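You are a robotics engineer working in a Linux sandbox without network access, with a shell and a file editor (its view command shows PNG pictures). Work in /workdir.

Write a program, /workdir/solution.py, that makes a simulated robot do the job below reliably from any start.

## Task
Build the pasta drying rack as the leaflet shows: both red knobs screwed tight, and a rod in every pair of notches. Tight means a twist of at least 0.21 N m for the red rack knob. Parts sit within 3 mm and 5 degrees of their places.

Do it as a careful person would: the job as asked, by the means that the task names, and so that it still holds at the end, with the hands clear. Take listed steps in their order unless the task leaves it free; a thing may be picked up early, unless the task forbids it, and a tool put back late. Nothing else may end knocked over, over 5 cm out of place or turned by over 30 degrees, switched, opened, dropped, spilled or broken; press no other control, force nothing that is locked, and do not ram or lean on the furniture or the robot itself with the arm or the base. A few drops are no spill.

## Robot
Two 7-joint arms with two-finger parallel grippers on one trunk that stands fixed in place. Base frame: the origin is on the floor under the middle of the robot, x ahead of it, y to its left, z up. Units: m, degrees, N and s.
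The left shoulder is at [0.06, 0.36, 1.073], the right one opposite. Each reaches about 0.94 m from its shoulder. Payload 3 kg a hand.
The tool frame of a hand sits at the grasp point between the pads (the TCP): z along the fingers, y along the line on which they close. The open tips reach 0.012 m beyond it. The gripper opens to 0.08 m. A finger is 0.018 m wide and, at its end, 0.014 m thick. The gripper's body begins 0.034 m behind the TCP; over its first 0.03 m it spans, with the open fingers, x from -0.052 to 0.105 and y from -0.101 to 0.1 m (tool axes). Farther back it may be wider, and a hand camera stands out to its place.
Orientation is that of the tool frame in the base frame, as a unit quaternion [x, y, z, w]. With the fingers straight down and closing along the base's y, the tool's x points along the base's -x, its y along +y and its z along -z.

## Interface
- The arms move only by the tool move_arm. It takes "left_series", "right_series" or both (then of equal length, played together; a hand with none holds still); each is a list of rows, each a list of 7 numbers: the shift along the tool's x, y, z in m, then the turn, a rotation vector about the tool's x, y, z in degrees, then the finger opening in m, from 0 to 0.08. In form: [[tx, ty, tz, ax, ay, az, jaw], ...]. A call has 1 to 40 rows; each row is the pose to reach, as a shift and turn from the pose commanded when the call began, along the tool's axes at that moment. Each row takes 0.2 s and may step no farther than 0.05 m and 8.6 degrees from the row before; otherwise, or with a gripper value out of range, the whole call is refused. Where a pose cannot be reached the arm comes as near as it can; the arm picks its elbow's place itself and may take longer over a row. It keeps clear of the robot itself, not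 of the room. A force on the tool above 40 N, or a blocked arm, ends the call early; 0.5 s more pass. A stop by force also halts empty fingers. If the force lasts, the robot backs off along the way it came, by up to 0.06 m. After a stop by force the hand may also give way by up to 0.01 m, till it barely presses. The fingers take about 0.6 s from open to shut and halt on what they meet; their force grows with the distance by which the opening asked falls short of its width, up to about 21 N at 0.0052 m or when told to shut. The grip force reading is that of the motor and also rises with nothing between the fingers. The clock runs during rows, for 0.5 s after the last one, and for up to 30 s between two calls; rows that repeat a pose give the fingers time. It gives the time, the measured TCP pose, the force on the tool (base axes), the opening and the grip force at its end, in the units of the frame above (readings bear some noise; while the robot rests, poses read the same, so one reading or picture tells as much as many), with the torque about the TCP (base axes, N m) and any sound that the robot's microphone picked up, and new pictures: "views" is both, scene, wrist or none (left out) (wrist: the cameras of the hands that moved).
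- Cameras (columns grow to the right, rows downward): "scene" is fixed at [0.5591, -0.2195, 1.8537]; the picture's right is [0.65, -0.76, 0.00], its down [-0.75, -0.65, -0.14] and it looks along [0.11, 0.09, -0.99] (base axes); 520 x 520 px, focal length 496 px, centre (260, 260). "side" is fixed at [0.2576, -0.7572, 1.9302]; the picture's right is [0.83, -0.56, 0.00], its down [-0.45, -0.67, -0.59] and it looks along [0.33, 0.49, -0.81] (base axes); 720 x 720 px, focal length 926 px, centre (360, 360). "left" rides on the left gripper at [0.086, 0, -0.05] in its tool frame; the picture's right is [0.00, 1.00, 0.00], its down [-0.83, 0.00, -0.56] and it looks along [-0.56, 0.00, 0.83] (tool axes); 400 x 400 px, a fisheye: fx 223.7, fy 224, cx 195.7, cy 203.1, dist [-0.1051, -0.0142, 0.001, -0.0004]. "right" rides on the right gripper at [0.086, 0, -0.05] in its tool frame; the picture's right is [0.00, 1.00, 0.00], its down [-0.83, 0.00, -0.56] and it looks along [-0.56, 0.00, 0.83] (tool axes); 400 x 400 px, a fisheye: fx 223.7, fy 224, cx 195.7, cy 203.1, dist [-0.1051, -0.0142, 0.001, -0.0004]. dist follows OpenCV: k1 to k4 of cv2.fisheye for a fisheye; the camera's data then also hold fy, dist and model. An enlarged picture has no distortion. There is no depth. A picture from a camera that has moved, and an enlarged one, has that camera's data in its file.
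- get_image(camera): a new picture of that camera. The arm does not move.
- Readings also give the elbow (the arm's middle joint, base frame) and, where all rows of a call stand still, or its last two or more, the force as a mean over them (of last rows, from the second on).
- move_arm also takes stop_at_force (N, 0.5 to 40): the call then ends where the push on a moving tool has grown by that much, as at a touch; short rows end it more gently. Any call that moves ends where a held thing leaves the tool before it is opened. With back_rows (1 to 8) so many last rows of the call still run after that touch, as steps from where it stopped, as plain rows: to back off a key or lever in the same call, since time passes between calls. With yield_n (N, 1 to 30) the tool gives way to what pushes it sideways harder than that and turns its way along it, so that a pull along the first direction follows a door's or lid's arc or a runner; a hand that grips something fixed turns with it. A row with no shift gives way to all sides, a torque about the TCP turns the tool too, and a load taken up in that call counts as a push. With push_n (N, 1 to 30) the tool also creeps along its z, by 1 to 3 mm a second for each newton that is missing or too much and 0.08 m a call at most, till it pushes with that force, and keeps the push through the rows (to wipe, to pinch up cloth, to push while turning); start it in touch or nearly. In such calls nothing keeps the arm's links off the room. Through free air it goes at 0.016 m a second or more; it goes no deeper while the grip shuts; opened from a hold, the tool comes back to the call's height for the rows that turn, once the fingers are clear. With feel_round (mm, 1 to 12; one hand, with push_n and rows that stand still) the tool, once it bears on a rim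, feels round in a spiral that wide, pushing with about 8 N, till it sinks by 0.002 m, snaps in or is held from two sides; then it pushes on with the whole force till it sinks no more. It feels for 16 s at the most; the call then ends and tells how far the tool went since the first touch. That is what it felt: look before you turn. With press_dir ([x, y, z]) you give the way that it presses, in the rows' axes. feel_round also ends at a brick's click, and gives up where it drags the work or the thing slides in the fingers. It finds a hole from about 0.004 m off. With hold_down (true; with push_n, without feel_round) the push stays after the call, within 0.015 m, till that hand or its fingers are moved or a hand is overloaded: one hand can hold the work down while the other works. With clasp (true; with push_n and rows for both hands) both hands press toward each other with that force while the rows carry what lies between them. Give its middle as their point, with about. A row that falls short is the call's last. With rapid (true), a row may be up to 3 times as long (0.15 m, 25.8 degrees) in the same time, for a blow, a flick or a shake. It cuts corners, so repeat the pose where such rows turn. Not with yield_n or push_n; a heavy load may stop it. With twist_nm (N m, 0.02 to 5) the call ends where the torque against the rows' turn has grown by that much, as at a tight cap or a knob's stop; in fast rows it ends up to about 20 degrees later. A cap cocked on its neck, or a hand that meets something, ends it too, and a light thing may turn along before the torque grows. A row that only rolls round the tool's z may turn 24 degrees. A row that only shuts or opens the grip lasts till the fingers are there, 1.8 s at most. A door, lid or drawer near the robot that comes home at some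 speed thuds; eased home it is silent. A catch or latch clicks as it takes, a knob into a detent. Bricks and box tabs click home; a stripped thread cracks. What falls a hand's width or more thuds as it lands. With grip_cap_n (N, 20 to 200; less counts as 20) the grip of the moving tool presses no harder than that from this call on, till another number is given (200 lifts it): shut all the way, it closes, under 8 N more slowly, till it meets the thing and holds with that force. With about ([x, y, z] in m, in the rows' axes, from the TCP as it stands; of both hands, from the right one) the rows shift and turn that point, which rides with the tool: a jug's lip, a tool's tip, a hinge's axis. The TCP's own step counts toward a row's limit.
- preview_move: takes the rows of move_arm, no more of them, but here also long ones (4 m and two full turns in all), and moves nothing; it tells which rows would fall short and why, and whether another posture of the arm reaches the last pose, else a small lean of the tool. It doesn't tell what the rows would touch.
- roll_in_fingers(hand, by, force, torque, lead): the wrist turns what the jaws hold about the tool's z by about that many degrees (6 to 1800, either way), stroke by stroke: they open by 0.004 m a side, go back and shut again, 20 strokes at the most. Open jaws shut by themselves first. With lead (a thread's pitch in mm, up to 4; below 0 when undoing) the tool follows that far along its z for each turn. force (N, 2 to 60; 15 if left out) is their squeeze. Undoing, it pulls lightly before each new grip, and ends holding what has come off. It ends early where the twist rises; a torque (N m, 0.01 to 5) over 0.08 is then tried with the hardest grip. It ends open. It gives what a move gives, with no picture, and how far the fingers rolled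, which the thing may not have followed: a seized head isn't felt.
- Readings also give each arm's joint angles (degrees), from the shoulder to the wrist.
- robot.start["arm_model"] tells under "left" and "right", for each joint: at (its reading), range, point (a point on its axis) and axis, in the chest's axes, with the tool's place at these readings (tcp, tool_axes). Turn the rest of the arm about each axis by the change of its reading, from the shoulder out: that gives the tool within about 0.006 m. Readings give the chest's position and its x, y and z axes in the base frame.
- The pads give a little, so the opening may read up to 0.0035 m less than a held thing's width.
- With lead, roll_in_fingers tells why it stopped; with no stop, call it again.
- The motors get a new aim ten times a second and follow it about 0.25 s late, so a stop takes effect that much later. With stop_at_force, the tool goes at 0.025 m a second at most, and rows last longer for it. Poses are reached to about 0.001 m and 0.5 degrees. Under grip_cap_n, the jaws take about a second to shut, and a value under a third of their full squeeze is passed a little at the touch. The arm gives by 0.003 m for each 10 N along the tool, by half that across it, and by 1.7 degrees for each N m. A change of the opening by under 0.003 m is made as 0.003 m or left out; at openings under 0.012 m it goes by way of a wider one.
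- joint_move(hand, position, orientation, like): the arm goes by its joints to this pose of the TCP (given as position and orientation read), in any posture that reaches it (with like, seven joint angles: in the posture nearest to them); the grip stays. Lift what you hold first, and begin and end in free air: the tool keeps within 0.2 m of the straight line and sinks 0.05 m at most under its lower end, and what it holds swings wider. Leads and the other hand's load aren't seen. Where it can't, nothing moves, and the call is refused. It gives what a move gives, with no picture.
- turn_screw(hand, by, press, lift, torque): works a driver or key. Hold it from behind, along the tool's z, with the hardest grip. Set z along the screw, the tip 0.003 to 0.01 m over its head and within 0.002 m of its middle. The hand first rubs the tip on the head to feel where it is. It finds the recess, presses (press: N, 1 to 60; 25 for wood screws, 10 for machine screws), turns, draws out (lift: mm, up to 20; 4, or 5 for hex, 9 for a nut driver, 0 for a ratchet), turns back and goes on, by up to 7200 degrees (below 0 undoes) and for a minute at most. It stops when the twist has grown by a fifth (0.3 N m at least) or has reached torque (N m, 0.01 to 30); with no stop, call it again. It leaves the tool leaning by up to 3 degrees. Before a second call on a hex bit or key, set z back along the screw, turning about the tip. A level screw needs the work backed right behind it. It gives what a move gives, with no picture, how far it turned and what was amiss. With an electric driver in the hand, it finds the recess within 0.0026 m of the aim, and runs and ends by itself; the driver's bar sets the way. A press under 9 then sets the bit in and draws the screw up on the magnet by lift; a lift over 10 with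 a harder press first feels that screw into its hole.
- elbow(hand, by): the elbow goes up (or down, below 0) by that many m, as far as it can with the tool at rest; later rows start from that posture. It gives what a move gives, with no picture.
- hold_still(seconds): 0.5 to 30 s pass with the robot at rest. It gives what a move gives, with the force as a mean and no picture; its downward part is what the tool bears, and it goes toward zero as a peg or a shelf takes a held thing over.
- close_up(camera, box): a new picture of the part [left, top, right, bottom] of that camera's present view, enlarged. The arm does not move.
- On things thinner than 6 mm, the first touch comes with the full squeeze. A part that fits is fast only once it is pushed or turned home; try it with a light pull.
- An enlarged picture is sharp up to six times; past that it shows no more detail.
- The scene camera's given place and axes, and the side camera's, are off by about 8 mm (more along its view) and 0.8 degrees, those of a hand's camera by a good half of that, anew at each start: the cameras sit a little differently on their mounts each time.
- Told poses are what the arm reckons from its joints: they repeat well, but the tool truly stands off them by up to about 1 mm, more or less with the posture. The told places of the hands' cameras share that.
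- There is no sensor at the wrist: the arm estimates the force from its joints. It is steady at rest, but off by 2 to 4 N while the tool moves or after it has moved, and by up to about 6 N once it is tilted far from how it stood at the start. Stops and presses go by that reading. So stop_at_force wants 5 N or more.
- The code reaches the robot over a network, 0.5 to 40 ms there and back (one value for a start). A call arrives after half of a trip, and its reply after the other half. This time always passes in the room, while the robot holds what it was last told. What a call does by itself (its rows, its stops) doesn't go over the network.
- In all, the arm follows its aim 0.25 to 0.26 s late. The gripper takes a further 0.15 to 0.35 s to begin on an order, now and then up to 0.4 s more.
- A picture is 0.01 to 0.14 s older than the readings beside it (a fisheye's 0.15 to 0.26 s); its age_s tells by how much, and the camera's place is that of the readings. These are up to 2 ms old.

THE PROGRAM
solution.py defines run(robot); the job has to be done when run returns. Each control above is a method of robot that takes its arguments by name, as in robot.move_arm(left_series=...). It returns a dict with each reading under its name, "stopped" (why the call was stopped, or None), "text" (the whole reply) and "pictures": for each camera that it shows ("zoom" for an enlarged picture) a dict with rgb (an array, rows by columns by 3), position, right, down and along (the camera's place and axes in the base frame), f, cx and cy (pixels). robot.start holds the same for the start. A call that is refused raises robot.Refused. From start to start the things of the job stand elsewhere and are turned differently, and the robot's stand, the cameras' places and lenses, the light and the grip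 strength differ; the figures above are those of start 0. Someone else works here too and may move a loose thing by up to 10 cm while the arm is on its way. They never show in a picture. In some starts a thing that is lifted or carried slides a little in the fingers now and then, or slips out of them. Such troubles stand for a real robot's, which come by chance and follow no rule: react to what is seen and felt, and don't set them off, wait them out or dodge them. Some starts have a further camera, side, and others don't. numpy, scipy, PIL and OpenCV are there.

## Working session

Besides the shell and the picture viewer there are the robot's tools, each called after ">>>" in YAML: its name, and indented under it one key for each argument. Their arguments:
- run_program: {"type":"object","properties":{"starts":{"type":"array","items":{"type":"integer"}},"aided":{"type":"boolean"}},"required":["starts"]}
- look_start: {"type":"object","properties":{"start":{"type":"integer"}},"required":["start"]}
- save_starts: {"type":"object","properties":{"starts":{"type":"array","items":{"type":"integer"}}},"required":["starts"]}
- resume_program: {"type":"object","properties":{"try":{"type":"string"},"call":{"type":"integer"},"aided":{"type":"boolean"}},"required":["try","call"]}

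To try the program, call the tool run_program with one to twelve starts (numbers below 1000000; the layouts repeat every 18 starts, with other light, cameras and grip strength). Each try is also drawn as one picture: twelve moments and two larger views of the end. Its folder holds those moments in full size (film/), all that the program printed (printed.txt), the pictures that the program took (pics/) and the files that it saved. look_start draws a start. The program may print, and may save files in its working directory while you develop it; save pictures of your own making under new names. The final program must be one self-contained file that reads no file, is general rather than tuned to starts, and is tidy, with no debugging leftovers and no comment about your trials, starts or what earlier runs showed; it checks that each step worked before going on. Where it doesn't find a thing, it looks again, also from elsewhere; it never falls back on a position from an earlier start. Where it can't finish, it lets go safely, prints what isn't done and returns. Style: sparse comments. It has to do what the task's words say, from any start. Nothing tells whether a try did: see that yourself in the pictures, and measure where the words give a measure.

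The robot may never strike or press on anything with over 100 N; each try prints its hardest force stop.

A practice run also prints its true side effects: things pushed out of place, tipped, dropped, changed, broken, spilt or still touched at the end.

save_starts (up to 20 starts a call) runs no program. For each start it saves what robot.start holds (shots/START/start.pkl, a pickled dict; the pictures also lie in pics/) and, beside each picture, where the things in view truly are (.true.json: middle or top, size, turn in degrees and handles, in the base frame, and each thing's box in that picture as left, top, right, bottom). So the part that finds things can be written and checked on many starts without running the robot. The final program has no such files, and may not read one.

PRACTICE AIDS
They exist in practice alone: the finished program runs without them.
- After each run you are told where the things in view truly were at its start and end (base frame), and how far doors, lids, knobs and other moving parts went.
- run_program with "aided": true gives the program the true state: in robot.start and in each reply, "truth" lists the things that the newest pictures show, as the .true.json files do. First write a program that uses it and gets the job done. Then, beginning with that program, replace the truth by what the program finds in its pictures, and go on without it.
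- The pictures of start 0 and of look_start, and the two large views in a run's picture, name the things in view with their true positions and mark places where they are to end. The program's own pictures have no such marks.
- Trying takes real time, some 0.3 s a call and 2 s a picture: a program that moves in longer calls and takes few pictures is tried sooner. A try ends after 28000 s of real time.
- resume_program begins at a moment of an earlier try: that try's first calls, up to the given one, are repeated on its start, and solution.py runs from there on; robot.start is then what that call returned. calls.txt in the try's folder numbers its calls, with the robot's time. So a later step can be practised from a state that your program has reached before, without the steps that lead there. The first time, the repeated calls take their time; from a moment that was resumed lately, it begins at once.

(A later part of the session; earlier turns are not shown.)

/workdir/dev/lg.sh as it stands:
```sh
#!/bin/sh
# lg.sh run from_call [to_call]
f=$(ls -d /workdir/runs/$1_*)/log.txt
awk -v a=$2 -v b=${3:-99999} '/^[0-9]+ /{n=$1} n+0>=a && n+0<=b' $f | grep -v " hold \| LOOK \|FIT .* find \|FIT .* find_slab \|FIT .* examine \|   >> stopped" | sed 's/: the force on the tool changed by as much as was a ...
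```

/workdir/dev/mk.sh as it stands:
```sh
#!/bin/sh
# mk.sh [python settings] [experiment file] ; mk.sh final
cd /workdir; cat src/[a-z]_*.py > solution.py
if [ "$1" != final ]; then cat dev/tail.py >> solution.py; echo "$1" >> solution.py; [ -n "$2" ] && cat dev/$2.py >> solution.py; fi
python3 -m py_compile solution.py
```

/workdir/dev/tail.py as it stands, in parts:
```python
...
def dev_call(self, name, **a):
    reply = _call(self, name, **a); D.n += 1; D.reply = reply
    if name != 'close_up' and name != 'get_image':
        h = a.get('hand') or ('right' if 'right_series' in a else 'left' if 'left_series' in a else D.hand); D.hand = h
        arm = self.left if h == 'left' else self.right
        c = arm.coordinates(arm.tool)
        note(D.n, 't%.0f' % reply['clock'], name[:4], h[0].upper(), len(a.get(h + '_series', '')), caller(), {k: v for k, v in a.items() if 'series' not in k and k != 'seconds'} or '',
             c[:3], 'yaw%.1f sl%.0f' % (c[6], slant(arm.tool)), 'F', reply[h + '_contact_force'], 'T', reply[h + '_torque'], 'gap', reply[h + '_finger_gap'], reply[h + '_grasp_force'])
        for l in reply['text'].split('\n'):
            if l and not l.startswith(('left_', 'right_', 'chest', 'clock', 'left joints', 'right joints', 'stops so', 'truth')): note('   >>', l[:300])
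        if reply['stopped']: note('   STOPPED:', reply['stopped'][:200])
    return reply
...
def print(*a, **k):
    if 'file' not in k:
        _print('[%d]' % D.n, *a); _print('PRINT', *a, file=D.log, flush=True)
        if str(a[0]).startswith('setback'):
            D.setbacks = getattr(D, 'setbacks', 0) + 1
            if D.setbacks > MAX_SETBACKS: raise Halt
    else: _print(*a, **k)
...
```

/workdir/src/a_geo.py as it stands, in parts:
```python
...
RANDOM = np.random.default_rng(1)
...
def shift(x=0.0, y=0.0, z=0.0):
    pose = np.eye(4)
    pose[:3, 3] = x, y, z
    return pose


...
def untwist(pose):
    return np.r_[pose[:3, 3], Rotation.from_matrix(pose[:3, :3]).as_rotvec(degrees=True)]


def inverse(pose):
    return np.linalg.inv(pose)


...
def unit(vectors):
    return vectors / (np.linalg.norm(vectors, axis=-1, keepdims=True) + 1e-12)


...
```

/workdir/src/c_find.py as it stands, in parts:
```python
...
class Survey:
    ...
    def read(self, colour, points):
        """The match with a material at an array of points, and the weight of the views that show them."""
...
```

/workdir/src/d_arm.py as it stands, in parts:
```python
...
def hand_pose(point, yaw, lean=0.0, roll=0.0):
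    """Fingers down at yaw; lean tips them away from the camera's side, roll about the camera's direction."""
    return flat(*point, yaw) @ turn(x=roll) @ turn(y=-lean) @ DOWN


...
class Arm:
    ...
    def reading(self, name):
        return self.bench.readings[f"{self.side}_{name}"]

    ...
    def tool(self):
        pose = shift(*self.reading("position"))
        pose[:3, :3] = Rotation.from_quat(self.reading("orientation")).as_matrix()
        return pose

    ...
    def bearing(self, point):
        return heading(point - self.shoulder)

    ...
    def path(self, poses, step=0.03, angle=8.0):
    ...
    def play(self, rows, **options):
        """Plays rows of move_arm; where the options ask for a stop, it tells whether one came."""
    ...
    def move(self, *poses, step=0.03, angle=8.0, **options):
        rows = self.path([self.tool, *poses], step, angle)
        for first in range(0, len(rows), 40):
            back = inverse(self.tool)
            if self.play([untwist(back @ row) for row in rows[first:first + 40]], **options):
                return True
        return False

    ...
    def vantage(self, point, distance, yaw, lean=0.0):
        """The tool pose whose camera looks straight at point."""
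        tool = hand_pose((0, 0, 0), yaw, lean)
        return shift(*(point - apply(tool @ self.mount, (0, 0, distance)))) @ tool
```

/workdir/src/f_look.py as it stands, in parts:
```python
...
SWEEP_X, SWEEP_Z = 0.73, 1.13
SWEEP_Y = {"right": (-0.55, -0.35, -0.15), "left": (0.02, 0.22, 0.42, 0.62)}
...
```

```bash
cd /workdir; W=230 sh dev/lg.sh 030 189 275 | cut -c1-230 | head -110
```

```text
189 t318 move L 7 release<set_rail  [0.6159 0.1049 1.0032] yaw-84.2 sl8 F [-1.3, -1.0, -2.7] T [-0.02, -0.02, -0.06] gap 0.036 0.0
== advance call 189 real 473 []
== push_base call 189 real 473 []
== mount call 189 real 473 ['place5']
190 t322 move L 11 tr<take  [0.6373 0.3803 0.8416] yaw-75.0 sl0 F [-0.3, -0.7, 1.2] T [0.06, 0.03, -0.13] gap 0.0388 0.0
   FIT knob [38] take 0.90 mid [0.6356 0.3805 0.7674] yaw0.2 tilt0.1 moved [-0.   0.5  0.4 -0.1  0.1  0.4] err [-1.4  0.5  0.4] true yaw 78.0 tilt 0
193 t324 move L 4 settle<take  [0.6351 0.3799 0.8013] yaw-75.0 sl0 F [0.5, -2.3, -2.4] T [0.19, 0.05, 0.0] gap 0.0388 0.1
194 t325 move L 2 settle<take  [0.6362 0.3804 0.8013] yaw-75.0 sl0 F [0.2, -2.0, -1.6] T [0.14, 0.17, 0.02] gap 0.0388 0.0
195 t326 move L 2 settle<take  [0.6349 0.381  0.8004] yaw-75.0 sl0 F [0.6, -1.9, -0.8] T [0.21, 0.22, -0.07] gap 0.0388 0.1
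196 t328 move L 6 take {'saf': 10} [0.6361 0.3806 0.7731] yaw-75.0 sl0 F [0.1, -0.4, -0.9] T [-0.09, 0.12, -0.12] gap 0.0388 0.0
197 t329 move L 1 grip<take  [0.6362 0.3806 0.7731] yaw-75.0 sl0 F [0.2, -0.4, -1.1] T [-0.1, 0.14, -0.12] gap 0.0264 25.2
198 t330 move L 4 take  [0.6355 0.3793 0.8084] yaw-75.0 sl0 F [-1.1, 1.6, -2.8] T [-0.21, 0.03, -0.22] gap 0.0264 26.0
199 t334 move L 16 tr<carry<set_knob  [0.7967 0.1138 0.985 ] yaw5.8 sl0 F [0.5, -0.4, -2.0] T [0.02, 0.16, -0.05] gap 0.0264 25.9
   FIT knob [39] check_load 0.92 mid [0.7974 0.1133 0.9795] yaw80.5 tilt0.8 moved [-0.4 -0.3  0.2  0.  -0.9  0. ] err [-0.6  0.3 -0.5] true yaw 164.0 tilt 0
   FIT knob [40] check_load 0.96 mid [0.7975 0.1133 0.9795] yaw80.5 tilt0.8 moved [-0.1 -0.   0.1  0.  -0.   0. ] err [-0.5  0.3 -0.5] true yaw 164.0 tilt 0
   FIT rail [40] check_target 0.82 mid [0.7963 0.1133 0.9288] yaw96.2 tilt0.1 moved [ 1.1 -0.2 -0.1  0.  -0.1  0.4] err [-0.7 -0.7 -0.2] true yaw -174.0 tilt 0
   FIT upright [40] find_stud 0.81 mid [0.7965 0.1134 0.85  ] yaw6.0 tilt0.1 moved [ 0.   0.1 -0.  -0.   0.  -0.2] err [-0.5 -0.6 -0.7] true yaw -174.0 tilt 0
203 t337 move L 3 settle<bring<insert<set_knob  [0.7964 0.1142 0.97  ] yaw6.3 sl1 F [-0.6, 0.4, -0.5] T [-0.03, 0.05, -0.04] gap 0.0264 25.5
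204 t338 move L 2 settle<bring<insert<set_knob  [0.7949 0.1136 0.9696] yaw5.8 sl1 F [-0.1, -0.3, 0.2] T [-0.01, 0.17, 0.0] gap 0.0264 26.0
205 t339 move L 2 settle<bring<insert<set_knob  [0.7963 0.114  0.9696] yaw6.3 sl1 F [-1.3, -0.3, 0.9] T [-0.09, -0.11, -0.13] gap 0.0264 26.1
206 t340 move L 4 lower<insert<set_knob {'saf': 6} [0.7961 0.1139 0.9611] yaw6.3 sl1 F [0.7, -0.4, 1.0] T [-0.02, 0.11, -0.06] gap 0.0264 26.1
207 t341 move L 2 lower<insert<set_knob {'saf': 6} [0.7962 0.1138 0.9611] yaw6.3 sl1 F [0.8, 0.1, 0.6] T [-0.15, 0.2, -0.11] gap 0.0264 25.5
   STOPPED: stopped in row 2 (left hand) touch
== screw call 207 real 524 ['place5']
208 t348 move L 30 turn_knob<screw<set_knob {'twist_nm': 0.25} [0.7961 0.1129 0.9604] yaw-203.7 sl1 F [0.8, 0.0, 1.3] T [-0.03, 0.16, -0.18] gap 0.0264 26.2
209 t350 move L 1 grip<regrip_knob<screw<set_knob  [0.7958 0.1128 0.9593] yaw-203.7 sl1 F [0.1, -1.0, -1.6] T [0.16, 0.23, -0.14] gap 0.0384 0.2
210 t353 move L 13 regrip_knob<screw<set_knob  [0.796  0.1128 0.9593] yaw76.8 sl1 F [0.9, 1.4, -0.6] T [-0.17, 0.18, -0.27] gap 0.0384 0.0
211 t354 move L 2 settle<regrip_knob<screw<set_knob  [0.7961 0.1136 0.9594] yaw76.4 sl0 F [-0.5, 2.3, 1.2] T [-0.27, 0.07, -0.14] gap 0.0384 0.1
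212 t354 move L 2 settle<regrip_knob<screw<set_knob  [0.7969 0.1131 0.9594] yaw76.4 sl0 F [0.0, 3.0, 0.4] T [-0.27, 0.12, -0.12] gap 0.0384 0.2
213 t355 move L 2 settle<regrip_knob<screw<set_knob  [0.7959 0.1133 0.9589] yaw76.4 sl0 F [0.0, 2.5, -0.6] T [-0.19, 0.06, -0.17] gap 0.0384 0.0
214 t357 move L 1 grip<regrip_knob<screw<set_knob  [0.7961 0.1137 0.9588] yaw76.4 sl0 F [-0.9, 2.5, -0.2] T [-0.25, 0.0, -0.12] gap 0.028 25.9
215 t366 move L 40 turn_knob<screw<set_knob {'twist_nm': 0.25} [0.7963 0.1133 0.9583] yaw-198.5 sl0 F [-1.1, 0.4, 1.9] T [-0.02, 0.22, -0.08] gap 0.028 26.0
216 t367 move L 1 grip<regrip_knob<screw<set_knob  [0.7962 0.1132 0.9569] yaw-198.6 sl0 F [-1.7, -1.6, -0.5] T [0.22, -0.07, -0.19] gap 0.038 0.0
217 t370 move L 13 regrip_knob<screw<set_knob  [0.7964 0.1136 0.9567] yaw76.9 sl0 F [0.4, -1.1, -0.9] T [0.13, 0.11, -0.04] gap 0.038 0.0
218 t371 move L 2 settle<regrip_knob<screw<set_knob  [0.796  0.1132 0.9581] yaw76.1 sl0 F [-0.1, -0.6, 0.5] T [0.1, 0.18, -0.03] gap 0.038 0.2
219 t372 move L 2 settle<regrip_knob<screw<set_knob  [0.7964 0.1133 0.9567] yaw76.6 sl0 F [-0.5, 0.0, 1.0] T [-0.17, 0.05, -0.03] gap 0.038 0.1
220 t373 move L 1 grip<regrip_knob<screw<set_knob  [0.7963 0.1134 0.9567] yaw76.6 sl0 F [-0.6, 0.0, 1.0] T [-0.18, 0.03, -0.03] gap 0.0284 26.1
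221 t382 move L 40 turn_knob<screw<set_knob {'twist_nm': 0.25} [0.7966 0.1132 0.9559] yaw-198.6 sl0 F [-0.6, -1.4, 1.6] T [0.1, 0.15, -0.04] gap 0.0284 25.9
222 t383 move L 1 grip<regrip_knob<screw<set_knob  [0.7965 0.1133 0.9545] yaw-198.6 sl0 F [-0.1, -2.1, -0.5] T [0.15, 0.1, -0.01] gap 0.0384 0.1
223 t386 move L 13 regrip_knob<screw<set_knob  [0.7972 0.1131 0.9554] yaw77.2 sl1 F [-1.7, 0.0, -0.7] T [-0.11, -0.07, -0.16] gap 0.0384 0.0
224 t387 move L 2 settle<regrip_knob<screw<set_knob  [0.7956 0.1133 0.9539] yaw75.9 sl0 F [-1.8, -1.2, -1.0] T [0.09, -0.03, -0.11] gap 0.0384 0.1
225 t388 move L 2 settle<regrip_knob<screw<set_knob  [0.7968 0.1138 0.9548] yaw76.4 sl0 F [-2.5, -1.5, -1.1] T [0.08, -0.03, -0.19] gap 0.0384 0.1
226 t389 move L 2 settle<regrip_knob<screw<set_knob  [0.7958 0.1134 0.9549] yaw76.4 sl0 F [-2.2, -0.4, -1.4] T [-0.06, -0.18, -0.19] gap 0.0384 0.1
227 t390 move L 1 grip<regrip_knob<screw<set_knob  [0.7958 0.1135 0.9548] yaw76.4 sl0 F [-2.2, -0.5, -1.4] T [-0.06, -0.17, -0.17] gap 0.0288 26.0
228 t405 move L 40 turn_knob<screw<set_knob {'twist_nm': 0.25} [0.7961 0.1121 0.9542] yaw-198.6 sl0 F [-1.0, 0.8, 1.2] T [-0.04, -0.03, -0.1] gap 0.0288 26.5
229 t406 move L 1 grip<regrip_knob<screw<set_knob  [0.7964 0.1121 0.9531] yaw-198.6 sl0 F [-1.8, 0.6, -1.8] T [-0.15, -0.04, -0.1] gap 0.0376 0.0
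230 t409 move L 13 regrip_knob<screw<set_knob  [0.7964 0.1131 0.9534] yaw76.8 sl0 F [0.2, -0.3, -0.7] T [0.0, 0.14, -0.1] gap 0.0376 0.2
231 t410 move L 2 settle<regrip_knob<screw<set_knob  [0.7965 0.1131 0.9535] yaw76.5 sl0 F [0.5, -0.2, -0.3] T [-0.03, 0.17, -0.1] gap 0.0376 0.0
232 t411 move L 2 settle<regrip_knob<screw<set_knob  [0.7963 0.113  0.9525] yaw76.0 sl0 F [0.1, -0.5, -0.8] T [0.0, 0.15, -0.1] gap 0.0376 0.0
233 t412 move L 2 settle<regrip_knob<screw<set_knob  [0.796  0.1145 0.9528] yaw76.6 sl0 F [-0.2, -1.2, 0.8] T [0.1, 0.05, -0.11] gap 0.0376 0.1
234 t413 move L 1 grip<regrip_knob<screw<set_knob  [0.7962 0.1141 0.9537] yaw76.6 sl0 F [0.5, -0.8, 1.2] T [0.16, 0.06, -0.11] gap 0.0288 26.3
235 t422 move L 40 turn_knob<screw<set_knob {'twist_nm': 0.25} [0.7954 0.1126 0.9528] yaw-198.6 sl0 F [0.1, 1.3, 0.7] T [-0.14, 0.02, 0.0] gap 0.0288 26.0
236 t423 move L 1 grip<regrip_knob<screw<set_knob  [0.7954 0.1126 0.9516] yaw-198.6 sl0 F [0.0, 0.3, -1.1] T [-0.11, 0.16, -0.04] gap 0.038 0.0
237 t426 move L 13 regrip_knob<screw<set_knob  [0.7958 0.1128 0.9529] yaw76.9 sl0 F [0.1, -0.4, 0.7] T [0.02, 0.08, -0.07] gap 0.038 0.1
238 t427 move L 2 settle<regrip_knob<screw<set_knob  [0.7957 0.1135 0.951 ] yaw76.6 sl0 F [-0.2, -0.4, -0.2] T [0.07, 0.11, -0.15] gap 0.038 0.2
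239 t428 move L 2 settle<regrip_knob<screw<set_knob  [0.7965 0.1134 0.9512] yaw76.0 sl0 F [0.8, -0.2, 0.9] T [0.02, 0.29, -0.06] gap 0.038 0.1
240 t429 move L 2 settle<regrip_knob<screw<set_knob  [0.7965 0.1135 0.9523] yaw76.6 sl0 F [0.1, 0.2, -0.7] T [-0.03, 0.16, -0.12] gap 0.038 0.0
241 t430 move L 1 grip<regrip_knob<screw<set_knob  [0.7964 0.1136 0.9524] yaw76.6 sl0 F [0.0, 0.4, -0.6] T [-0.04, 0.16, -0.11] gap 0.0288 26.1
242 t440 move L 40 turn_knob<screw<set_knob {'twist_nm': 0.25} [0.7963 0.1133 0.9517] yaw-198.5 sl0 F [-1.5, 1.0, 1.1] T [-0.13, 0.06, -0.12] gap 0.0288 25.8
243 t441 move L 1 grip<regrip_knob<screw<set_knob  [0.7964 0.1134 0.9506] yaw-198.5 sl0 F [-2.1, 0.6, 0.0] T [-0.12, -0.07, -0.12] gap 0.038 0.1
244 t444 move L 13 regrip_knob<screw<set_knob  [0.7966 0.1137 0.9505] yaw76.7 sl0 F [-0.9, 0.1, -0.9] T [-0.08, 0.03, -0.09] gap 0.038 0.0
245 t445 move L 2 settle<regrip_knob<screw<set_knob  [0.7966 0.1132 0.9506] yaw76.5 sl0 F [-1.8, 0.0, -1.0] T [-0.02, -0.01, -0.1] gap 0.038 0.0
246 t446 move L 2 settle<regrip_knob<screw<set_knob  [0.7966 0.1133 0.9507] yaw76.5 sl0 F [-1.8, 0.0, -1.0] T [-0.03, 0.0, -0.1] gap 0.038 0.0
247 t447 move L 2 settle<regrip_knob<screw<set_knob  [0.7952 0.1139 0.9509] yaw76.5 sl0 F [-1.0, 0.8, -0.2] T [-0.07, 0.04, -0.12] gap 0.038 0.1
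248 t448 move L 1 grip<regrip_knob<screw<set_knob  [0.7952 0.1139 0.9509] yaw76.5 sl0 F [-0.7, 0.8, -0.1] T [-0.09, 0.1, -0.1] gap 0.0288 26.3
249 t457 move L 40 turn_knob<screw<set_knob {'twist_nm': 0.25} [0.796  0.1129 0.95  ] yaw-198.6 sl0 F [-1.1, 0.9, 0.2] T [0.17, -0.08, -0.07] gap 0.0288 26.3
250 t458 move L 1 grip<regrip_knob<screw<set_knob  [0.796  0.1124 0.95  ] yaw-198.6 sl0 F [-1.1, 0.5, 0.5] T [-0.11, -0.07, -0.04] gap 0.0384 0.2
251 t461 move L 13 regrip_knob<screw<set_knob  [0.7958 0.1117 0.9498] yaw76.6 sl0 F [-0.4, -0.5, -0.8] T [-0.08, 0.02, -0.09] gap 0.0384 0.1
252 t462 move L 2 settle<regrip_knob<screw<set_knob  [0.7964 0.1141 0.9497] yaw76.2 sl0 F [-0.1, -2.4, -1.0] T [0.22, 0.03, -0.22] gap 0.0384 0.1
253 t463 move L 2 settle<regrip_knob<screw<set_knob  [0.7967 0.113  0.9506] yaw76.2 sl0 F [0.1, -1.6, -0.8] T [0.03, 0.09, -0.18] gap 0.0384 0.1
254 t464 move L 2 settle<regrip_knob<screw<set_knob  [0.7963 0.1134 0.95  ] yaw76.8 sl0 F [-1.0, -1.2, -0.9] T [0.07, -0.02, -0.1] gap 0.0384 0.0
255 t465 move L 1 grip<regrip_knob<screw<set_knob  [0.7962 0.1135 0.9504] yaw76.8 sl0 F [-1.0, -1.0, 0.9] T [0.0, 0.08, -0.06] gap 0.028 25.6
256 t474 move L 40 turn_knob<screw<set_knob {'twist_nm': 0.25} [0.7963 0.1137 0.95  ] yaw-198.2 sl0 F [-0.9, 2.6, 1.5] T [0.21, 0.06, 0.07] gap 0.028 25.8
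257 t475 move L 1 grip<regrip_knob<screw<set_knob  [0.7959 0.1129 0.9501] yaw-198.4 sl1 F [-0.9, 0.4, 0.3] T [0.0, 0.05, -0.07] gap 0.038 0.0
258 t478 move L 13 regrip_knob<screw<set_knob  [0.7966 0.1154 0.9511] yaw77.2 sl0 F [-1.2, 3.4, 4.9] T [0.03, 0.07, -0.17] gap 0.038 0.3
259 t479 move L 2 settle<regrip_knob<screw<set_knob  [0.7958 0.114  0.951 ] yaw76.4 sl0 F [-1.7, 4.6, 6.8] T [-0.01, 0.06, -0.13] gap 0.038 0.9
260 t480 move L 2 settle<regrip_knob<screw<set_knob  [0.7971 0.1132 0.9512] yaw76.4 sl0 F [-2.8, 5.1, 8.2] T [-0.05, 0.01, -0.11] gap 0.0384 1.0
261 t481 move L 2 settle<regrip_knob<screw<set_knob  [0.7962 0.113  0.9512] yaw76.2 sl0 F [-2.7, 4.7, 10.2] T [-0.03, 0.08, -0.09] gap 0.0384 0.9
262 t482 move L 1 grip<regrip_knob<screw<set_knob  [0.7958 0.1137 0.9517] yaw76.9 sl0 F [-2.4, 5.6, 11.5] T [0.0, 0.29, 0.06] gap 0.0264 26.1
263 t486 move L 40 turn_knob<screw<set_knob {'twist_nm': 0.25} [0.7981 0.1128 0.9437] yaw4.9 sl0 F [4.2, 2.2, -2.0] T [-0.14, 0.01, -0.06] gap 0.0 19.4
   STOPPED: stopped in row 11 (left hand): the held thing left the tool; the commanded pose is now the measured one
265 t494 move L 30 turn_knob<screw<set_knob {'twist_nm': 0.25} [0.795  0.1138 0.9442] yaw-203.7 sl1 F [6.7, -0.7, 1.3] T [-0.11, 0.05, -0.07] gap 0.0 19.5
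266 t495 move L 1 grip<regrip_knob<screw<set_knob  [0.7956 0.113  0.9439] yaw-203.1 sl0 F [4.9, -0.6, -0.7] T [-0.02, 0.02, 0.1] gap 0.0376 0.3
267 t498 move L 13 regrip_knob<screw<set_knob  [0.7938 0.1139 0.9434] yaw75.9 sl0 F [0.4, 1.1, 0.5] T [0.03, 0.12, -0.23] gap 0.038 0.1
268 t499 move L 2 settle<regrip_knob<screw<set_knob  [0.796  0.1132 0.944 ] yaw76.1 sl0 F [-0.9, -0.1, 0.2] T [-0.03, 0.02, -0.12] gap 0.038 0.0
269 t500 move L 2 settle<regrip_knob<screw<set_knob  [0.7961 0.1134 0.944 ] yaw76.5 sl0 F [-1.5, -0.3, -0.5] T [0.01, -0.17, -0.02] gap 0.038 0.1
270 t502 move L 1 grip<regrip_knob<screw<set_knob  [0.7961 0.1134 0.944 ] yaw76.5 sl0 F [-1.8, -0.6, -0.5] T [-0.01, -0.18, -0.01] gap 0.0 20.7
== SETBACK in screw the fingers missed the knob
== SETBACK in mount the fingers missed the knob
== SETBACK in advance the fingers missed the knob
PRINT setback: the fingers missed the knob
== let_go call 270 real 898 []
271 t503 move L 1 grip<let_go  [0.7961 0.1134 0.944 ] yaw76.5 sl0 F [-1.8, -0.6, -0.7] T [0.0, -0.18, 0.0] gap 0.0152 0.0
272 t504 move L 4 let_go  [0.7967 0.114  0.9841] yaw76.6 sl0 F [0.8, 0.5, -0.2] T [-0.14, 0.34, -0.15] gap 0.0152 0.1
== review call 272 real 901 []
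273 t507 move L 12 tr<sweep  [0.4894 0.4504 1.0821] yaw-0.2 sl0 F [0.4, 1.9, -3.5] T [-0.21, 0.17, -0.09] gap 0.0152 0.1
274 t512 move R 24 tr<sweep  [ 0.6894 -0.5391  1.0398] yaw156.1 sl34 F [-1.1, 0.0, 0.8] T [0.26, -0.36, -0.14] gap 0.08 0.0
```

```bash
cd /workdir; ls dev/old; grep -l roll_in_fingers dev/old/* runs/*/calls.txt 2>/dev/null; grep -h -A2 roll_in_fingers runs/*/calls.txt | cut -c1-300 | head -20; grep -h -i "roll" runs/*/printed.txt | cut -c1-400 | head -20
```

```text
bench0.py
e1.py
e10.py
e11.py
e12.py
e2.py
e3.py
e4.py
e5.py
e6.py
e7.py
e8.py
e9.py
x0.py
dev/old/e7.py
runs/010_start5/calls.txt
runs/013_start5/calls.txt
runs/014_start5/calls.txt
96 129.8 s roll_in_fingers
97 129.9 s get_image
--
114 193.9 s roll_in_fingers
115 193.9 s get_image
116 265.5 s roll_in_fingers
117 265.5 s get_image
--
114 193.9 s roll_in_fingers
115 193.9 s get_image
116 265.5 s roll_in_fingers
117 265.5 s get_image
118 266.6 s hold_still
35 roll_in_fingers l {'hand': 'left', 'by': 1800, 'force': 15, 'torque': 0.3, 'lead': 1.0} t 129.8 [0.7423, 0.1358, 0.9671] F [0.8, -0.2, 0.6] T [-0.04, 0.04, 0.14] gap 0.0 2.7
   >> fingers rolled: 160.0
roll t 193.9 [ 0.2 -4.8 -5.6] q7 -186.2 [([0.8, 0.063, 0.755], -46.0, 0), ([0.738, 0.128, 0.929], -47.0, 0), ([0.738, 0.128, 0.951], 30.0, 0)] [1.2, -0.3, 0.9] 0.08 0.0415 ['fingers rolled: 1050.0', 'strokes: 7']
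roll t 265.5 [-0.7 -3.2 -5.3] q7 -88.4 [([0.8, 0.063, 0.755], -46.0, 0), ([0.739, 0.128, 0.929], -48.0, 0), ([0.738, 0.128, 0.949], -86.0, 0)] [1.4, 0.1, 2.4] 0.06 0.0418 ['fingers rolled: 849.0', 'strokes: 7', 'stopped: the twist at the wrist rose to the torque asked for']
```

```bash
cd /workdir; cat dev/old/e7.py | head -70; cat runs/014_start5/printed.txt | cut -c1-300 | head -30; for r in 015 016 017 018; do echo == $r; cat runs/${r}_start5/printed.txt | cut -c1-220 | tail -22; done
```

```text
def main(b, robot):
    L,R=b.left,b.right
    P=true_parts(pickle.load(open('/workdir/shots/5/start.pkl','rb')).get('truth') or __import__('json').load(open('/workdir/shots/5/pics/000_scene.true.json'))['things'])
    base=Part(BASE,b.state['base']); ups=[Part(UPRIGHT,p) for p in b.state['ups']]
    rail=P['rail'][0]
    yaw=(heading(rail.pose[:3,0])+90)%180-90
    rail=Part(RAIL,flat(*rail.pose[:3,3],yaw))
    g=hand_pose(apply(rail.pose,(0,0,.016)),yaw,8)
    L.move(shift(z=.05)@L.tool, shift(-.03,0,.22)@g); L.rest()
    v=L.look(rail.corners); r2,s=fit(rail,[v],[.003,.003,.001,.3,.3,2]); b.keep('rail',v,r2); print('rail',untwist(inverse(rail.pose)@r2.pose)*MM,s)
    g=hand_pose(apply(r2.pose,(0,0,.016)),heading(r2.pose[:3,0]),8)
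    L.move(shift(z=.05)@g); L.rest()
    v=L.look(apply(r2.pose,block((-.06,-.013,0),(.06,.013,.018)))); r3,s=fit(r2,[v],[.002,.002,.001,.3,.3,1]); b.keep('rail',v,r3); print('rail',untwist(inverse(rail.pose)@r3.pose)*MM,s)
    g=hand_pose(apply(r3.pose,(0,0,.016)),heading(r3.pose[:3,0]),8)
    L.move(g); L.grip(0); L.load=r3; L.grasp=inverse(L.tool)@r3.pose
    L.move(shift(z=.22)@L.tool)
    up=ups[1]; goal=up.pose@shift(z=SHOULDER_Z)
    L.move(goal@shift(0,.035,.04)@inverse(L.grasp)); L.rest()
    held=L.carried
    v1=L.look(); v2=L.look(apply(held.pose,block((-.03,-.013,0),(.03,.013,.018)))); v3=L.look(apply(up.pose,block((-.012,-.012,.13),(.012,.012,.18))))
    h2,s=fit(held,[v1,v2],[.001,.001,.001,1,1,1],frame=L.tool); print('held',untwist(inverse(held.pose)@h2.pose)*MM,s)
    u2,s=fit(up,[v1,v3],[.001,.001,.0005,.5,.5,2],frame=up.pose,screens=[h2]); print('up',untwist(inverse(up.pose)@u2.pose)*MM,s, untwist(inverse(goal)@u2.pose@shift(z=SHOULDER_Z))*MM)
    for v in (v1,v2,v3): b.keep('mount',v,h2,u2)
    L.grasp=inverse(L.tool)@h2.pose; goal=flat(*apply(u2.pose,(0,0,SHOULDER_Z+.017)),heading(u2.pose[:3,0]))@shift(z=-.017)
    L.move(goal@shift(z=.037)@inverse(L.grasp)); L.move(goal@shift(z=.021)@inverse(L.grasp),step=.008)
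    print('off',untwist(inverse(goal)@L.carried.pose)*MM)
    L.move(goal@shift(z=-.004)@inverse(L.grasp),step=.004,stop_at_force=10)
    print('in',untwist(inverse(goal)@L.carried.pose)*MM)
    b.show('rail','upright')
    L.grip(.05); L.move(shift(z=.06)@L.tool); L.rest()
    rail=Part(RAIL,goal)
    v=L.look(apply(goal,block((-.03,-.013,0),(.03,.013,.03)))); r2,s=fit(rail,[v],[.001,.001,.001,.5,.5,1],screens=[u2]); b.keep('on',v,r2,u2); print('rail',untwist(inverse(rail.pose)@r2.pose)*MM,s)
    # knob
    k=P['knob'][0]
    g=hand_pose(apply(k.pose,(0,0,.016)),-60,0)
    L.move(shift(z=.2)@g,shift(z=.05)@g); L.rest()
    v=L.look(k.corners); k2,s=fit(k,[v],[.002,.002,.0005,.1,.1,.1]); b.keep('knob',v,k2); print('knob',untwist(inverse(k.pose)@k2.pose)*MM,s)
    g=hand_pose(apply(k2.pose,(0,0,.016)),-60,0)
    L.move(g); L.grip(0); L.load=k2; L.grasp=inverse(L.tool)@k2.pose
    L.move(shift(z=.22)@L.tool)
    stud=apply(u2.pose,(0,0,STUD_Z))
    T=hand_pose(stud+[0,0,.016+.02],-60,0)
    L.move(T); L.rest()
    held=L.carried
    v1=L.look(np.vstack([held.corners,stud-[0,0,.02]]))
    h2,s=fit(held,[v1],[.001,.001,.001,1,1,1],frame=L.tool); print('held',untwist(inverse(held.pose)@h2.pose)*MM,s)
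    u3,s=fit(u2,[v1],[.001,.001,.0002,.3,.3,1],frame=u2.pose,screens=[h2,r2]); print('up',untwist(inverse(u2.pose)@u3.pose)*MM,s)
    b.keep('kn',v1,h2,u3,r2)
    L.grasp=inverse(L.tool)@h2.pose
    stud=apply(u3.pose,(0,0,STUD_Z))
    L.move(shift(*(stud+[0,0,.003]-L.carried.pose[:3,3]))@L.tool)
    print('off',(L.carried.pose[:3,3]-stud)*1e3)
    L.move(shift(*(stud+[0,0,-.015]-L.carried.pose[:3,3]))@L.tool,step=.003,stop_at_force=6)
    print('in',(L.carried.pose[:3,3]-stud)*1e3)
    b.show('knob','rail','base')
    print(L.reading('joint angles'))
    b.state.update(rail=r2.pose,up=u3.pose,grasp=L.grasp)
    b.call('roll_in_fingers',hand='left',by=1800,force=15,torque=.3,lead=1.0)
    print('in',(L.carried.pose[:3,3]-stud)*1e3); print(L.reading('joint angles'))
    b.show('knob','rail','base')
[{'name': 'red rack knob', 'centre': [0.738, 0.128, 0.949], 'size': [0.029, 0.029, 0.022], 'yaw': -86.0, 'tilt': 0, 'foot_top_z': [0.938, 0.96]}, {'name': 'red rack knob', 'centre': [0.605, 0.363, 0.751], 'size': [0.029, 0.029, 0.022], 'yaw': -57.0, 'tilt': 180, 'foot_top_z': [0.74, 0.762]}]
back q7 -12.9 [([0.8, 0.063, 0.755], -46.0, 0), ([0.739, 0.128, 0.929], -48.0, 0), ([0.738, 0.128, 0.949], -86.0, 0)] [-0.7, -1.0, -0.1] 0.03 0.0418 []
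shut q7 -13.1 [([0.8, 0.063, 0.755], -46.0, 0), ([0.741, 0.131, 0.929], -47.0, 1), ([0.741, 0.132, 0.949], -86.0, 1)] [-0.3, -0.5, 0.3] -0.02 0.0275 []
turn q7 -14.7 [([0.8, 0.063, 0.755], -46.0, 0), ([0.741, 0.131, 0.929], -49.0, 1), ([0.741, 0.131, 0.949], -88.0, 1)] [-1.2, -0.3, 0.7] 0.2 0.0275 []
turn q7 -16.7 [([0.8, 0.063, 0.755], -46.0, 0), ([0.741, 0.131, 0.929], -49.0, 1), ([0.741, 0.131, 0.949], -90.0, 1)] [-0.7, -1.4, -0.3] 0.27 0.0275 []
turn q7 -18.3 [([0.8, 0.063, 0.755], -46.0, 0), ([0.741, 0.131, 0.929], -49.0, 1), ([0.741, 0.131, 0.949], -92.0, 1)] [0.1, 0.4, 0.3] 0.28 0.0275 []
turn q7 -20.1 [([0.8, 0.063, 0.755], -46.0, 0), ([0.741, 0.13, 0.929], -49.0, 1), ([0.74, 0.131, 0.949], -94.0, 1)] [-1.5, 1.1, 0.8] 0.32 0.0275 []
turn q7 -21.8 [([0.8, 0.063, 0.755], -46.0, 0), ([0.741, 0.13, 0.929], -49.0, 1), ([0.74, 0.131, 0.949], -95.0, 1)] [-1.9, 0.4, 1.4] 0.35 0.0275 []
turn q7 -23.7 [([0.8, 0.063, 0.755], -46.0, 0), ([0.74, 0.13, 0.929], -50.0, 1), ([0.74, 0.13, 0.949], -97.0, 1)] [0.2, 0.2, 0.5] 0.41 0.0275 []
turn q7 -25.8 [([0.8, 0.063, 0.755], -46.0, 0), ([0.74, 0.131, 0.929], -50.0, 1), ([0.74, 0.131, 0.949], -99.0, 1)] [-0.5, -0.8, -0.1] 0.47 0.0279 []
turn q7 -27.7 [([0.8, 0.063, 0.755], -46.0, 0), ([0.74, 0.131, 0.929], -50.0, 1), ([0.74, 0.131, 0.949], -100.0, 1)] [0.6, -0.2, 0.8] 0.49 0.0279 []
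turn q7 -35.5 [([0.8, 0.063, 0.755], -46.0, 0), ([0.741, 0.131, 0.929], -49.0, 1), ([0.74, 0.131, 0.949], -100.0, 1)] [-0.3, -1.4, 1.2] 0.34 0.0279 []
turn q7 -43.2 [([0.8, 0.063, 0.755], -46.0, 0), ([0.74, 0.13, 0.929], -49.0, 1), ([0.74, 0.13, 0.949], -100.0, 1)] [-1.0, -0.5, -0.5] 0.16 0.0275 []
turn q7 -51.0 [([0.8, 0.063, 0.755], -46.0, 0), ([0.74, 0.13, 0.929], -46.0, 1), ([0.74, 0.13, 0.949], -97.0, 1)] [-0.1, 0.5, 1.4] 0.04 0.0262 []
turn q7 -57.8 [([0.8, 0.063, 0.755], -46.0, 0), ([0.74, 0.129, 0.929], -50.0, 0), ([0.739, 0.129, 0.949], -103.0, 0)] [0.1, 0.0, -0.4] 0.48 0.0262 []
turn q7 -65.0 [([0.801, 0.064, 0.755], -48.0, 0), ([0.74, 0.13, 0.929], -51.0, 0), ([0.739, 0.13, 0.949], -110.0, 0)] [1.7, 0.7, 1.0] 0.35 0.0262 []
turn q7 -72.3 [([0.801, 0.064, 0.755], -48.0, 0), ([0.74, 0.13, 0.929], -52.0, 0), ([0.739, 0.13, 0.949], -117.0, 0)] [1.0, 1.5, 0.1] 0.62 0.0262 []
clock: 286.3
left_position: [0.7394, 0.1327, 0.964]
left_orientation: [0.748, 0.663, 0.002, 0.003]
left_contact_force: [1.0, 1.5, 0.1]
left_mean force: [0.94, 1.35, 0.24]
left_torque: [-0.18, 0.02, 0.62]
left_finger_gap: 0.0262
left_grasp_force: 37.6
left_joint angles: [5.5, 36.6, 17.0, 83.1, -11.4, 61.6, -72.3]
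left_elbow: [0.308, 0.312, 1.279]
right_position: [0.4998, -0.4504, 1.0698]
right_orientation: [-0.001, 1.0, -0.001, -0.001]
right_contact_force: [1.4, -0.4, 0.7]
== 015
90 0.9355066 [-0.0001  0.0011 -0.0007]
-90 0.7091847 [-0.0012  0.0014 -0.0003]
SETBACK left hand: stopped in row 9 (left hand): the force on the tool passed its limit at 51 N (the readings are from after the stop); the commanded pose is now the measured one
== 016
0.0177
   TRUE notched rail [0.795, 0.447, 0.765] -99.0 0
   TRUE notched rail [0.722, 0.578, 0.753] -90.0 90
15 move_arm l  t 94.6 [0.721, 0.5902, 0.7759] F [0.6, -0.9, 0.6] T [0.0, -0.08, 0.09] gap 0.0156 0.0
   TRUE notched rail [0.795, 0.447, 0.765] -99.0 0
   TRUE notched rail [0.722, 0.598, 0.749] -90.0 0
0.0262
== 017
k [0.6791 0.6794 0.7498] [-0.0098  0.0019 -1.    ] 0.9562187 0.0452 [-40.5, 47.3, 15.6, 90.0, -16.3, 44.9, -188.3]
slack 0.010797498980648745
before [0.6787 0.6796 0.75  ] [ 0.0107  0.0043 -0.9999] 0.969974 0.0452 [-31.2, 73.0, 11.3, 45.5, -15.2, 87.5, -186.4]
held [0.6783 0.6793 0.7501] [ 0.0119  0.0033 -0.9999] 0.93091047 0.0265 [-31.2, 73.0, 11.3, 45.5, -15.2, 87.5, -186.4]
turned [0.6855 0.6805 0.7665] [ 0.9247  0.2446 -0.2918] 0.9632211 0.0265 [-40.3, 54.7, 8.0, 109.3, -22.0, -29.5, -179.9]
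False [0.6796 0.6795 0.7582] [1.2, 1.1, 2.3]
released [0.6801 0.6795 0.7533] [0.969  0.2471 0.0003] 0.9642233 0.0364 [-41.0, 56.5, 9.1, 108.3, -20.5, -29.9, -182.2]
slack 0.007883869783326558
before [0.6787 0.6793 0.7525] [ 0.9684  0.2489 -0.0173] 0.98552644 0.0364 [-31.0, 73.5, 11.4, 44.4, -15.1, 87.8, -186.5]
held [0.6786 0.6788 0.7526] [ 0.97    0.2422 -0.0196] 0.98228776 0.0265 [-31.0, 73.5, 11.4, 44.4, -15.1, 87.8, -186.5]
turned [0.687  0.6808 0.7642] [0.3227 0.07   0.9439] 0.9777785 0.0265 [-38.8, 54.7, 6.6, 108.6, -21.7, -29.3, -178.5]
False [0.6823 0.6799 0.7583] [2.2, 0.1, -0.3]
released [0.683  0.6799 0.7507] [ 0.0048 -0.0024  1.    ] 0.9634643 0.0364 [-39.5, 56.4, 7.7, 107.8, -20.3, -29.7, -180.8]
end [0.6823 0.6798 0.7496] [0.06   0.0245 0.9979] 0.9881618 0.0364 [-40.4, 48.4, 8.2, 112.6, -22.4, -26.7, -177.9]
== 018
in [ 0.0152  0.2916  0.2679  0.0042 -0.0609 -0.1278]
in [ 0.5375 -0.0445 16.8855 -0.0599 -0.1744 -0.181 ]
```

```bash
cd /workdir; grep -n -B1 -A1 "out of reach" runs/030_start11/log.txt | cut -c1-420; python - <<'E'
import pickle,numpy as np
s=pickle.load(open('/workdir/shots/11/start.pkl','rb'))
print(s['arm_model']['left']); print(s['arm_model']['right']['range'])
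E
```

```text
498-299 t554 move L 5 travel<view_of<inspect_rack<review  [0.7627 0.1254 1.1009] yaw-150.0 sl1 F [-1.0, 0.3, -0.2] T [-0.12, -0.08, -0.17] gap 0.0796 0.1
499:   >> left hand out of reach, approached as far as the arm can: row 5 (row 5: joint 1 at its end (1 is at the shoulder); short by 0.005 m and 1.0 degrees)
500:== SETBACK in inspect_rack left hand: out of reach
501:== SETBACK in review left hand: out of reach
502:PRINT setback: left hand: out of reach
{'at': [9.62, 9.57, 4.27, 103.07, -0.78, 67.45, 14.04], 'range': [[-164.0, 164.0], [-99.0, 99.0], [-164.0, 164.0], [6.0, 174.0], [-164.0, 164.0], [-33.0, 179.0], [-209.0, 119.0]], 'point': [[0.06, 0.36, 0.0], [0.06, 0.36, 0.0], [0.1118, 0.3512, 0.3116], [0.1907, 0.3316, 0.2979], [0.5655, 0.2384, 0.2265], [0.5655, 0.2384, 0.2265], [0.6508, 0.217, 0.1194]], 'axis': [[0.0, 0.0, -1.0], [0.1671, 0.9859, 0.0], [-0.1638, 0.0278, -0.9861], [0.239, 0.9709, -0.0124], [-0.8953, 0.2253, 0.3844], [0.2441, 0.9698, 0.0001], [0.001, -0.0004, 1.0]], 'slides': [False, False, False, False, False, False, False], 'tcp': [0.6507, 0.217, 0.0194], 'tool_axes': [[-1.0, 0.0015, 0.001], [0.0015, 1.0, 0.0004], [-0.001, 0.0004, -1.0]]}
[[-164.0, 164.0], [-99.0, 99.0], [-164.0, 164.0], [6.0, 174.0], [-164.0, 164.0], [-33.0, 179.0], [-209.0, 119.0]]
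```

```bash
cd /workdir; python - <<'E'
import re
p='dev/tail.py'; s=open(p).read()
s=s.replace("""'gap', reply[h + '_finger_gap'], reply[h + '_grasp_force'])""","""'gap', reply[h + '_finger_gap'], reply[h + '_grasp_force'], 'q', ' '.join('%d' % q for q in reply[h + '_joint angles']))""")
open(p,'w').write(s)
E
sed -n '/^272 /,$p' runs/030_start11/log.txt | grep -v "FIT\|LOOK\| hold " | cut -c1-150 | head -40
cat > dev/q.py <<'E'
def main(job):
    L = job.left
    print(L.reading('joint angles'), L.reading('elbow'))
    L.move(L.home)
    print(L.reading('joint angles'), L.reading('elbow'))
    for goal in [hand_pose((.78,.12,1.0),0), hand_pose((.63,.1,1.0),-80,8)]:
        L.move(goal)
        out=[]
        for size in (0,0,.0002,.0004,.0007,.001,.002):
            for k in range(6):
                d=size*unit(RANDOM.standard_normal(3)); a=L.tool[:3,3]
                L.play([np.r_[d@L.tool[:3,:3],0,0,0]]*2); e=L.tool[:3,3]-a
                out.append((size,d,e))
            o=out[-6:]
            print('size %.1f'%(size*1e3),'miss',np.array([np.linalg.norm(e-d)*1e3 for _,d,e in o]).round(2),'gain',np.array([e@d/(d@d+1e-12) for _,d,e in o]).round(1))
E
sh dev/mk.sh "RESUME='/workdir/runs/030_start11/states/272.pkl'" q
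```

```text
272 t504 move L 4 let_go  [0.7967 0.114  0.9841] yaw76.6 sl0 F [0.8, 0.5, -0.2] T [-0.14, 0.34, -0.15] gap 0.0152 0.1
== review call 272 real 901 []
273 t507 move L 12 travel<sweep<review  [0.4894 0.4504 1.0821] yaw-0.2 sl0 F [0.4, 1.9, -3.5] T [-0.21, 0.17, -0.09] gap 0.0152 0.1
274 t512 move R 24 travel<sweep<review  [ 0.6894 -0.5391  1.0398] yaw156.1 sl34 F [-1.1, 0.0, 0.8] T [0.26, -0.36, -0.14] gap 0.08 0.0
277 t515 move R 5 travel<sweep<review  [ 0.6899 -0.3539  1.0354] yaw173.2 sl34 F [-0.5, -0.2, -1.6] T [0.42, -0.16, 0.0] gap 0.08 0.1
280 t518 move R 5 travel<sweep<review  [ 0.6967 -0.1682  1.039 ] yaw188.8 sl34 F [1.1, -1.7, -0.5] T [0.41, 0.03, -0.14] gap 0.08 0.1
283 t525 move R 28 travel<sweep<review  [ 0.4892 -0.4497  1.0839] yaw-0.1 sl0 F [0.2, -0.1, 0.8] T [0.18, -0.02, -0.13] gap 0.08 0.2
284 t532 move L 30 travel<sweep<review  [0.6884 0.0276 1.0393] yaw-199.3 sl34 F [0.3, 1.0, -1.2] T [-0.13, 0.07, -0.01] gap 0.0796 0.1
287 t534 move L 5 travel<sweep<review  [0.6894 0.2099 1.0429] yaw-184.8 sl34 F [-0.6, 1.1, -1.4] T [-0.04, -0.06, -0.11] gap 0.0796 0.0
290 t538 move L 6 travel<sweep<review  [0.6832 0.4134 1.0369] yaw-166.1 sl34 F [-0.7, 2.4, -1.0] T [-0.23, -0.07, -0.22] gap 0.0796 0.1
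293 t541 move L 5 travel<sweep<review  [0.6963 0.5914 1.0374] yaw-151.4 sl34 F [-0.9, 1.1, 0.5] T [-0.12, 0.13, -0.17] gap 0.0796 0.1
== inspect_rack call 295 real 947 []
296 t551 move L 14 travel<rack_view<inspect_rack<review  [0.6348 0.0505 1.1119] yaw-150.0 sl34 F [-1.3, 0.4, 0.5] T [-0.14, -0.03, -0.1] gap 0.0796 0.
299 t554 move L 5 travel<view_of<inspect_rack<review  [0.7627 0.1254 1.1009] yaw-150.0 sl1 F [-1.0, 0.3, -0.2] T [-0.12, -0.08, -0.17] gap 0.0796 0.1
   >> left hand out of reach, approached as far as the arm can: row 5 (row 5: joint 1 at its end (1 is at the shoulder); short by 0.005 m and 1.0 degr
== SETBACK in inspect_rack left hand: out of reach
== SETBACK in review left hand: out of reach
PRINT setback: left hand: out of reach
```

>>> resume_program:
  try: "030_start11"
  call: 299

```text
start 11: the program ran to its end; ended at 647 s after 88 calls; force stops 0; side effects: none; picture: runs/031_start11/film.png
truly, at the start (base frame, m): pasta rack base middle [0.783, 0.102, 0.755], turned 27.0 degrees; pasta rack upright middle [0.855, 0.37, 0.843], turned -90.0 degrees; notched rail middle [0.77, 0.5, 0.765], turned -90.0 degrees; pasta rack upright middle [0.785, 0.37, 0.843], turned -90.0 degrees; notched rail middle [0.77, 0.442, 0.765], turned -90.0 degrees; drying rod middle [0.663, -0.224, 0.76], turned 179.0 degrees; drying rod middle [0.692, -0.225, 0.76], turned -1.0 degrees; drying rod middle [0.723, -0.225, 0.76], turned 179.0 degrees; drying rod middle [0.753, -0.225, 0.76], turned 179.0 degrees; drying rod middle [0.783, -0.226, 0.76], turned 179.0 degrees; drying rod middle [0.813, -0.226, 0.76], turned 179.0 degrees; drying rod middle [0.842, -0.226, 0.76], turned -1.0 degrees; drying rod middle [0.873, -0.227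, 0.76], turned 179.0 degrees; red rack knob middle [0.72, 0.37, 0.767], turned -90.0 degrees; red rack knob middle [0.637, 0.38, 0.767], turned 78.0 degrees; rod board middle [0.767, -0.225, 0.752], turned -91.0 degrees
truly, at the end (base frame, m): pasta rack base middle [0.673, 0.074, 0.755], turned 7.0 degrees; pasta rack upright middle [0.584, 0.062, 0.85], turned -173.0 degrees; notched rail middle [0.584, 0.062, 0.929], turned -173.0 degrees; pasta rack upright middle [0.763, 0.085, 0.85], turned -173.0 degrees; notched rail middle [0.762, 0.086, 0.929], turned -172.0 degrees; drying rod middle [0.663, -0.224, 0.76], turned 179.0 degrees; drying rod middle [0.692, -0.225, 0.76], turned -1.0 degrees; drying rod middle [0.723, -0.225, 0.76], turned 179.0 degrees; drying rod middle [0.753, -0.225, 0.76], turned 179.0 degrees; drying rod middle [0.783, -0.226, 0.76], turned 179.0 degrees; drying rod middle [0.813, -0.226, 0.76], turned 179.0 degrees; drying rod middle [0.842, -0.226, 0.76], turned -1.0 degrees; drying rod middle [0.873, -0.227, 0.76], turned 179.0 degrees; red rack knob middle [0.72, 0.37, 0.767], turned -90.0 degrees; red rack knob middle [0.763, 0.085, 0.949], turned 160.0 degrees; orange tea towel middle [0.718, -0.527, 0.761], its own corners [[0.66, -0.425, 0.741], [0.747, -0.456, 0.741], [0.809, -0.473, 0.741], [0.709, -0.637, 0.741]], 25% lying open
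[273] [163.8, -66.1, -91.9, 54.8, -69.9, 101.6, -109.8] [0.3619, 0.362, 1.1982]
[274] [71.0, -60.8, -63.9, 133.0, -51.7, 87.0, 30.1] [0.046, 0.628, 1.259]
[281] size 0.0 miss [1.42 0.14 0.   0.   0.   0.  ] gain [0. 0. 0. 0. 0. 0.]
[287] size 0.0 miss [0. 0. 0. 0. 0. 0.] gain [0. 0. 0. 0. 0. 0.]
[293] size 0.2 miss [0.92 0.21 1.   0.22 0.2  0.29] gain [2.5 0.2 5.5 0.  0.  0.7]
[299] size 0.4 miss [0.84 0.41 0.4  0.4  0.8  0.4 ] gain [-1.  -0.   0.   0.   2.4  0. ]
[305] size 0.7 miss [0.5  0.62 0.7  0.63 0.77 0.57] gain [ 1.3  0.1  0.   1.1 -0.1  0.6]
[311] size 1.0 miss [0.26 0.49 0.21 0.76 0.96 1.  ] gain [0.8 1.2 1.1 1.6 0.  0. ]
[317] size 2.0 miss [0.93 0.43 0.74 0.56 1.02 0.39] gain [1.2 0.8 0.6 0.8 0.6 0.9]
[324] size 0.0 miss [0.46 0.1  0.   0.   0.1  0.1 ] gain [0. 0. 0. 0. 0. 0.]
[330] size 0.0 miss [0.1 0.  0.1 0.1 0.  0. ] gain [0. 0. 0. 0. 0. 0.]
[336] size 0.2 miss [0.28 0.25 0.3  0.27 0.29 0.2 ] gain [-0.3 -0.2 -0.5 -0.3 -0.4  0. ]
[342] size 0.4 miss [0.45 0.4  0.4  0.4  0.38 0.4 ] gain [-0.1  0.   0.   0.   0.1  0. ]
[348] size 0.7 miss [0.73 0.68 0.57 0.7  1.62 0.7 ] gain [-0.   0.7  0.2  0.   2.9  0. ]
[354] size 1.0 miss [0.62 0.64 0.43 1.   0.88 1.  ] gain [1.3 1.3 1.2 0.  1.1 0. ]
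[360] size 2.0 miss [0.69 0.89 0.25 0.65 0.92 0.7 ] gain [0.8 1.2 1.1 0.9 0.7 0.7]
calls 360 views 0 real 649
```

```bash
cd /workdir; cat > dev/q.py <<'E'
def main(job):
    L = job.left
    C = [L.tool]
    def go(poses):
        rows = [untwist(inverse(C[0]) @ p) for p in poses]
        L.play(rows); C[0] = poses[-1]
        return np.r_[(L.tool[:3,3] - C[0][:3,3])*1e3, untwist(inverse(C[0]) @ L.tool)[3:]]
    for goal in [hand_pose((.78,.12,1.0),0), hand_pose((.63,.1,1.0),-80,8)]:
        print('far', go(L.path([C[0], goal])))
        for size, n in (.002,1),(.004,1),(.008,1),(.02,1),(.008,4):
            o=[]
            for k in range(4):
                g = shift(*size*unit(RANDOM.standard_normal(3))) @ C[0]
                o.append(go(L.path([C[0], g], size/n*1.01)))
            o=np.array(o); print(size,n,'res',o[:,:3].round(1).tolist(),'ang',np.linalg.norm(o[:,3:],axis=1).round(2))
    for k in range(2):
        for arm in job.right, job.left:
            for y in SWEEP_Y[arm.side]:
                eye = (SWEEP_X, y, SWEEP_Z)
                arm.move(arm.vantage(eye, 0, arm.bearing(eye) - 172 * arm.sign, -34), step=.04)
                print(arm.side, y, arm.reading('joint angles'), arm.reading('elbow'))
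            arm.move(arm.home, step=.04); print('home', arm.reading('joint angles'), arm.reading('elbow'))
E
sh dev/mk.sh "" q
```

```text
(no output)
```

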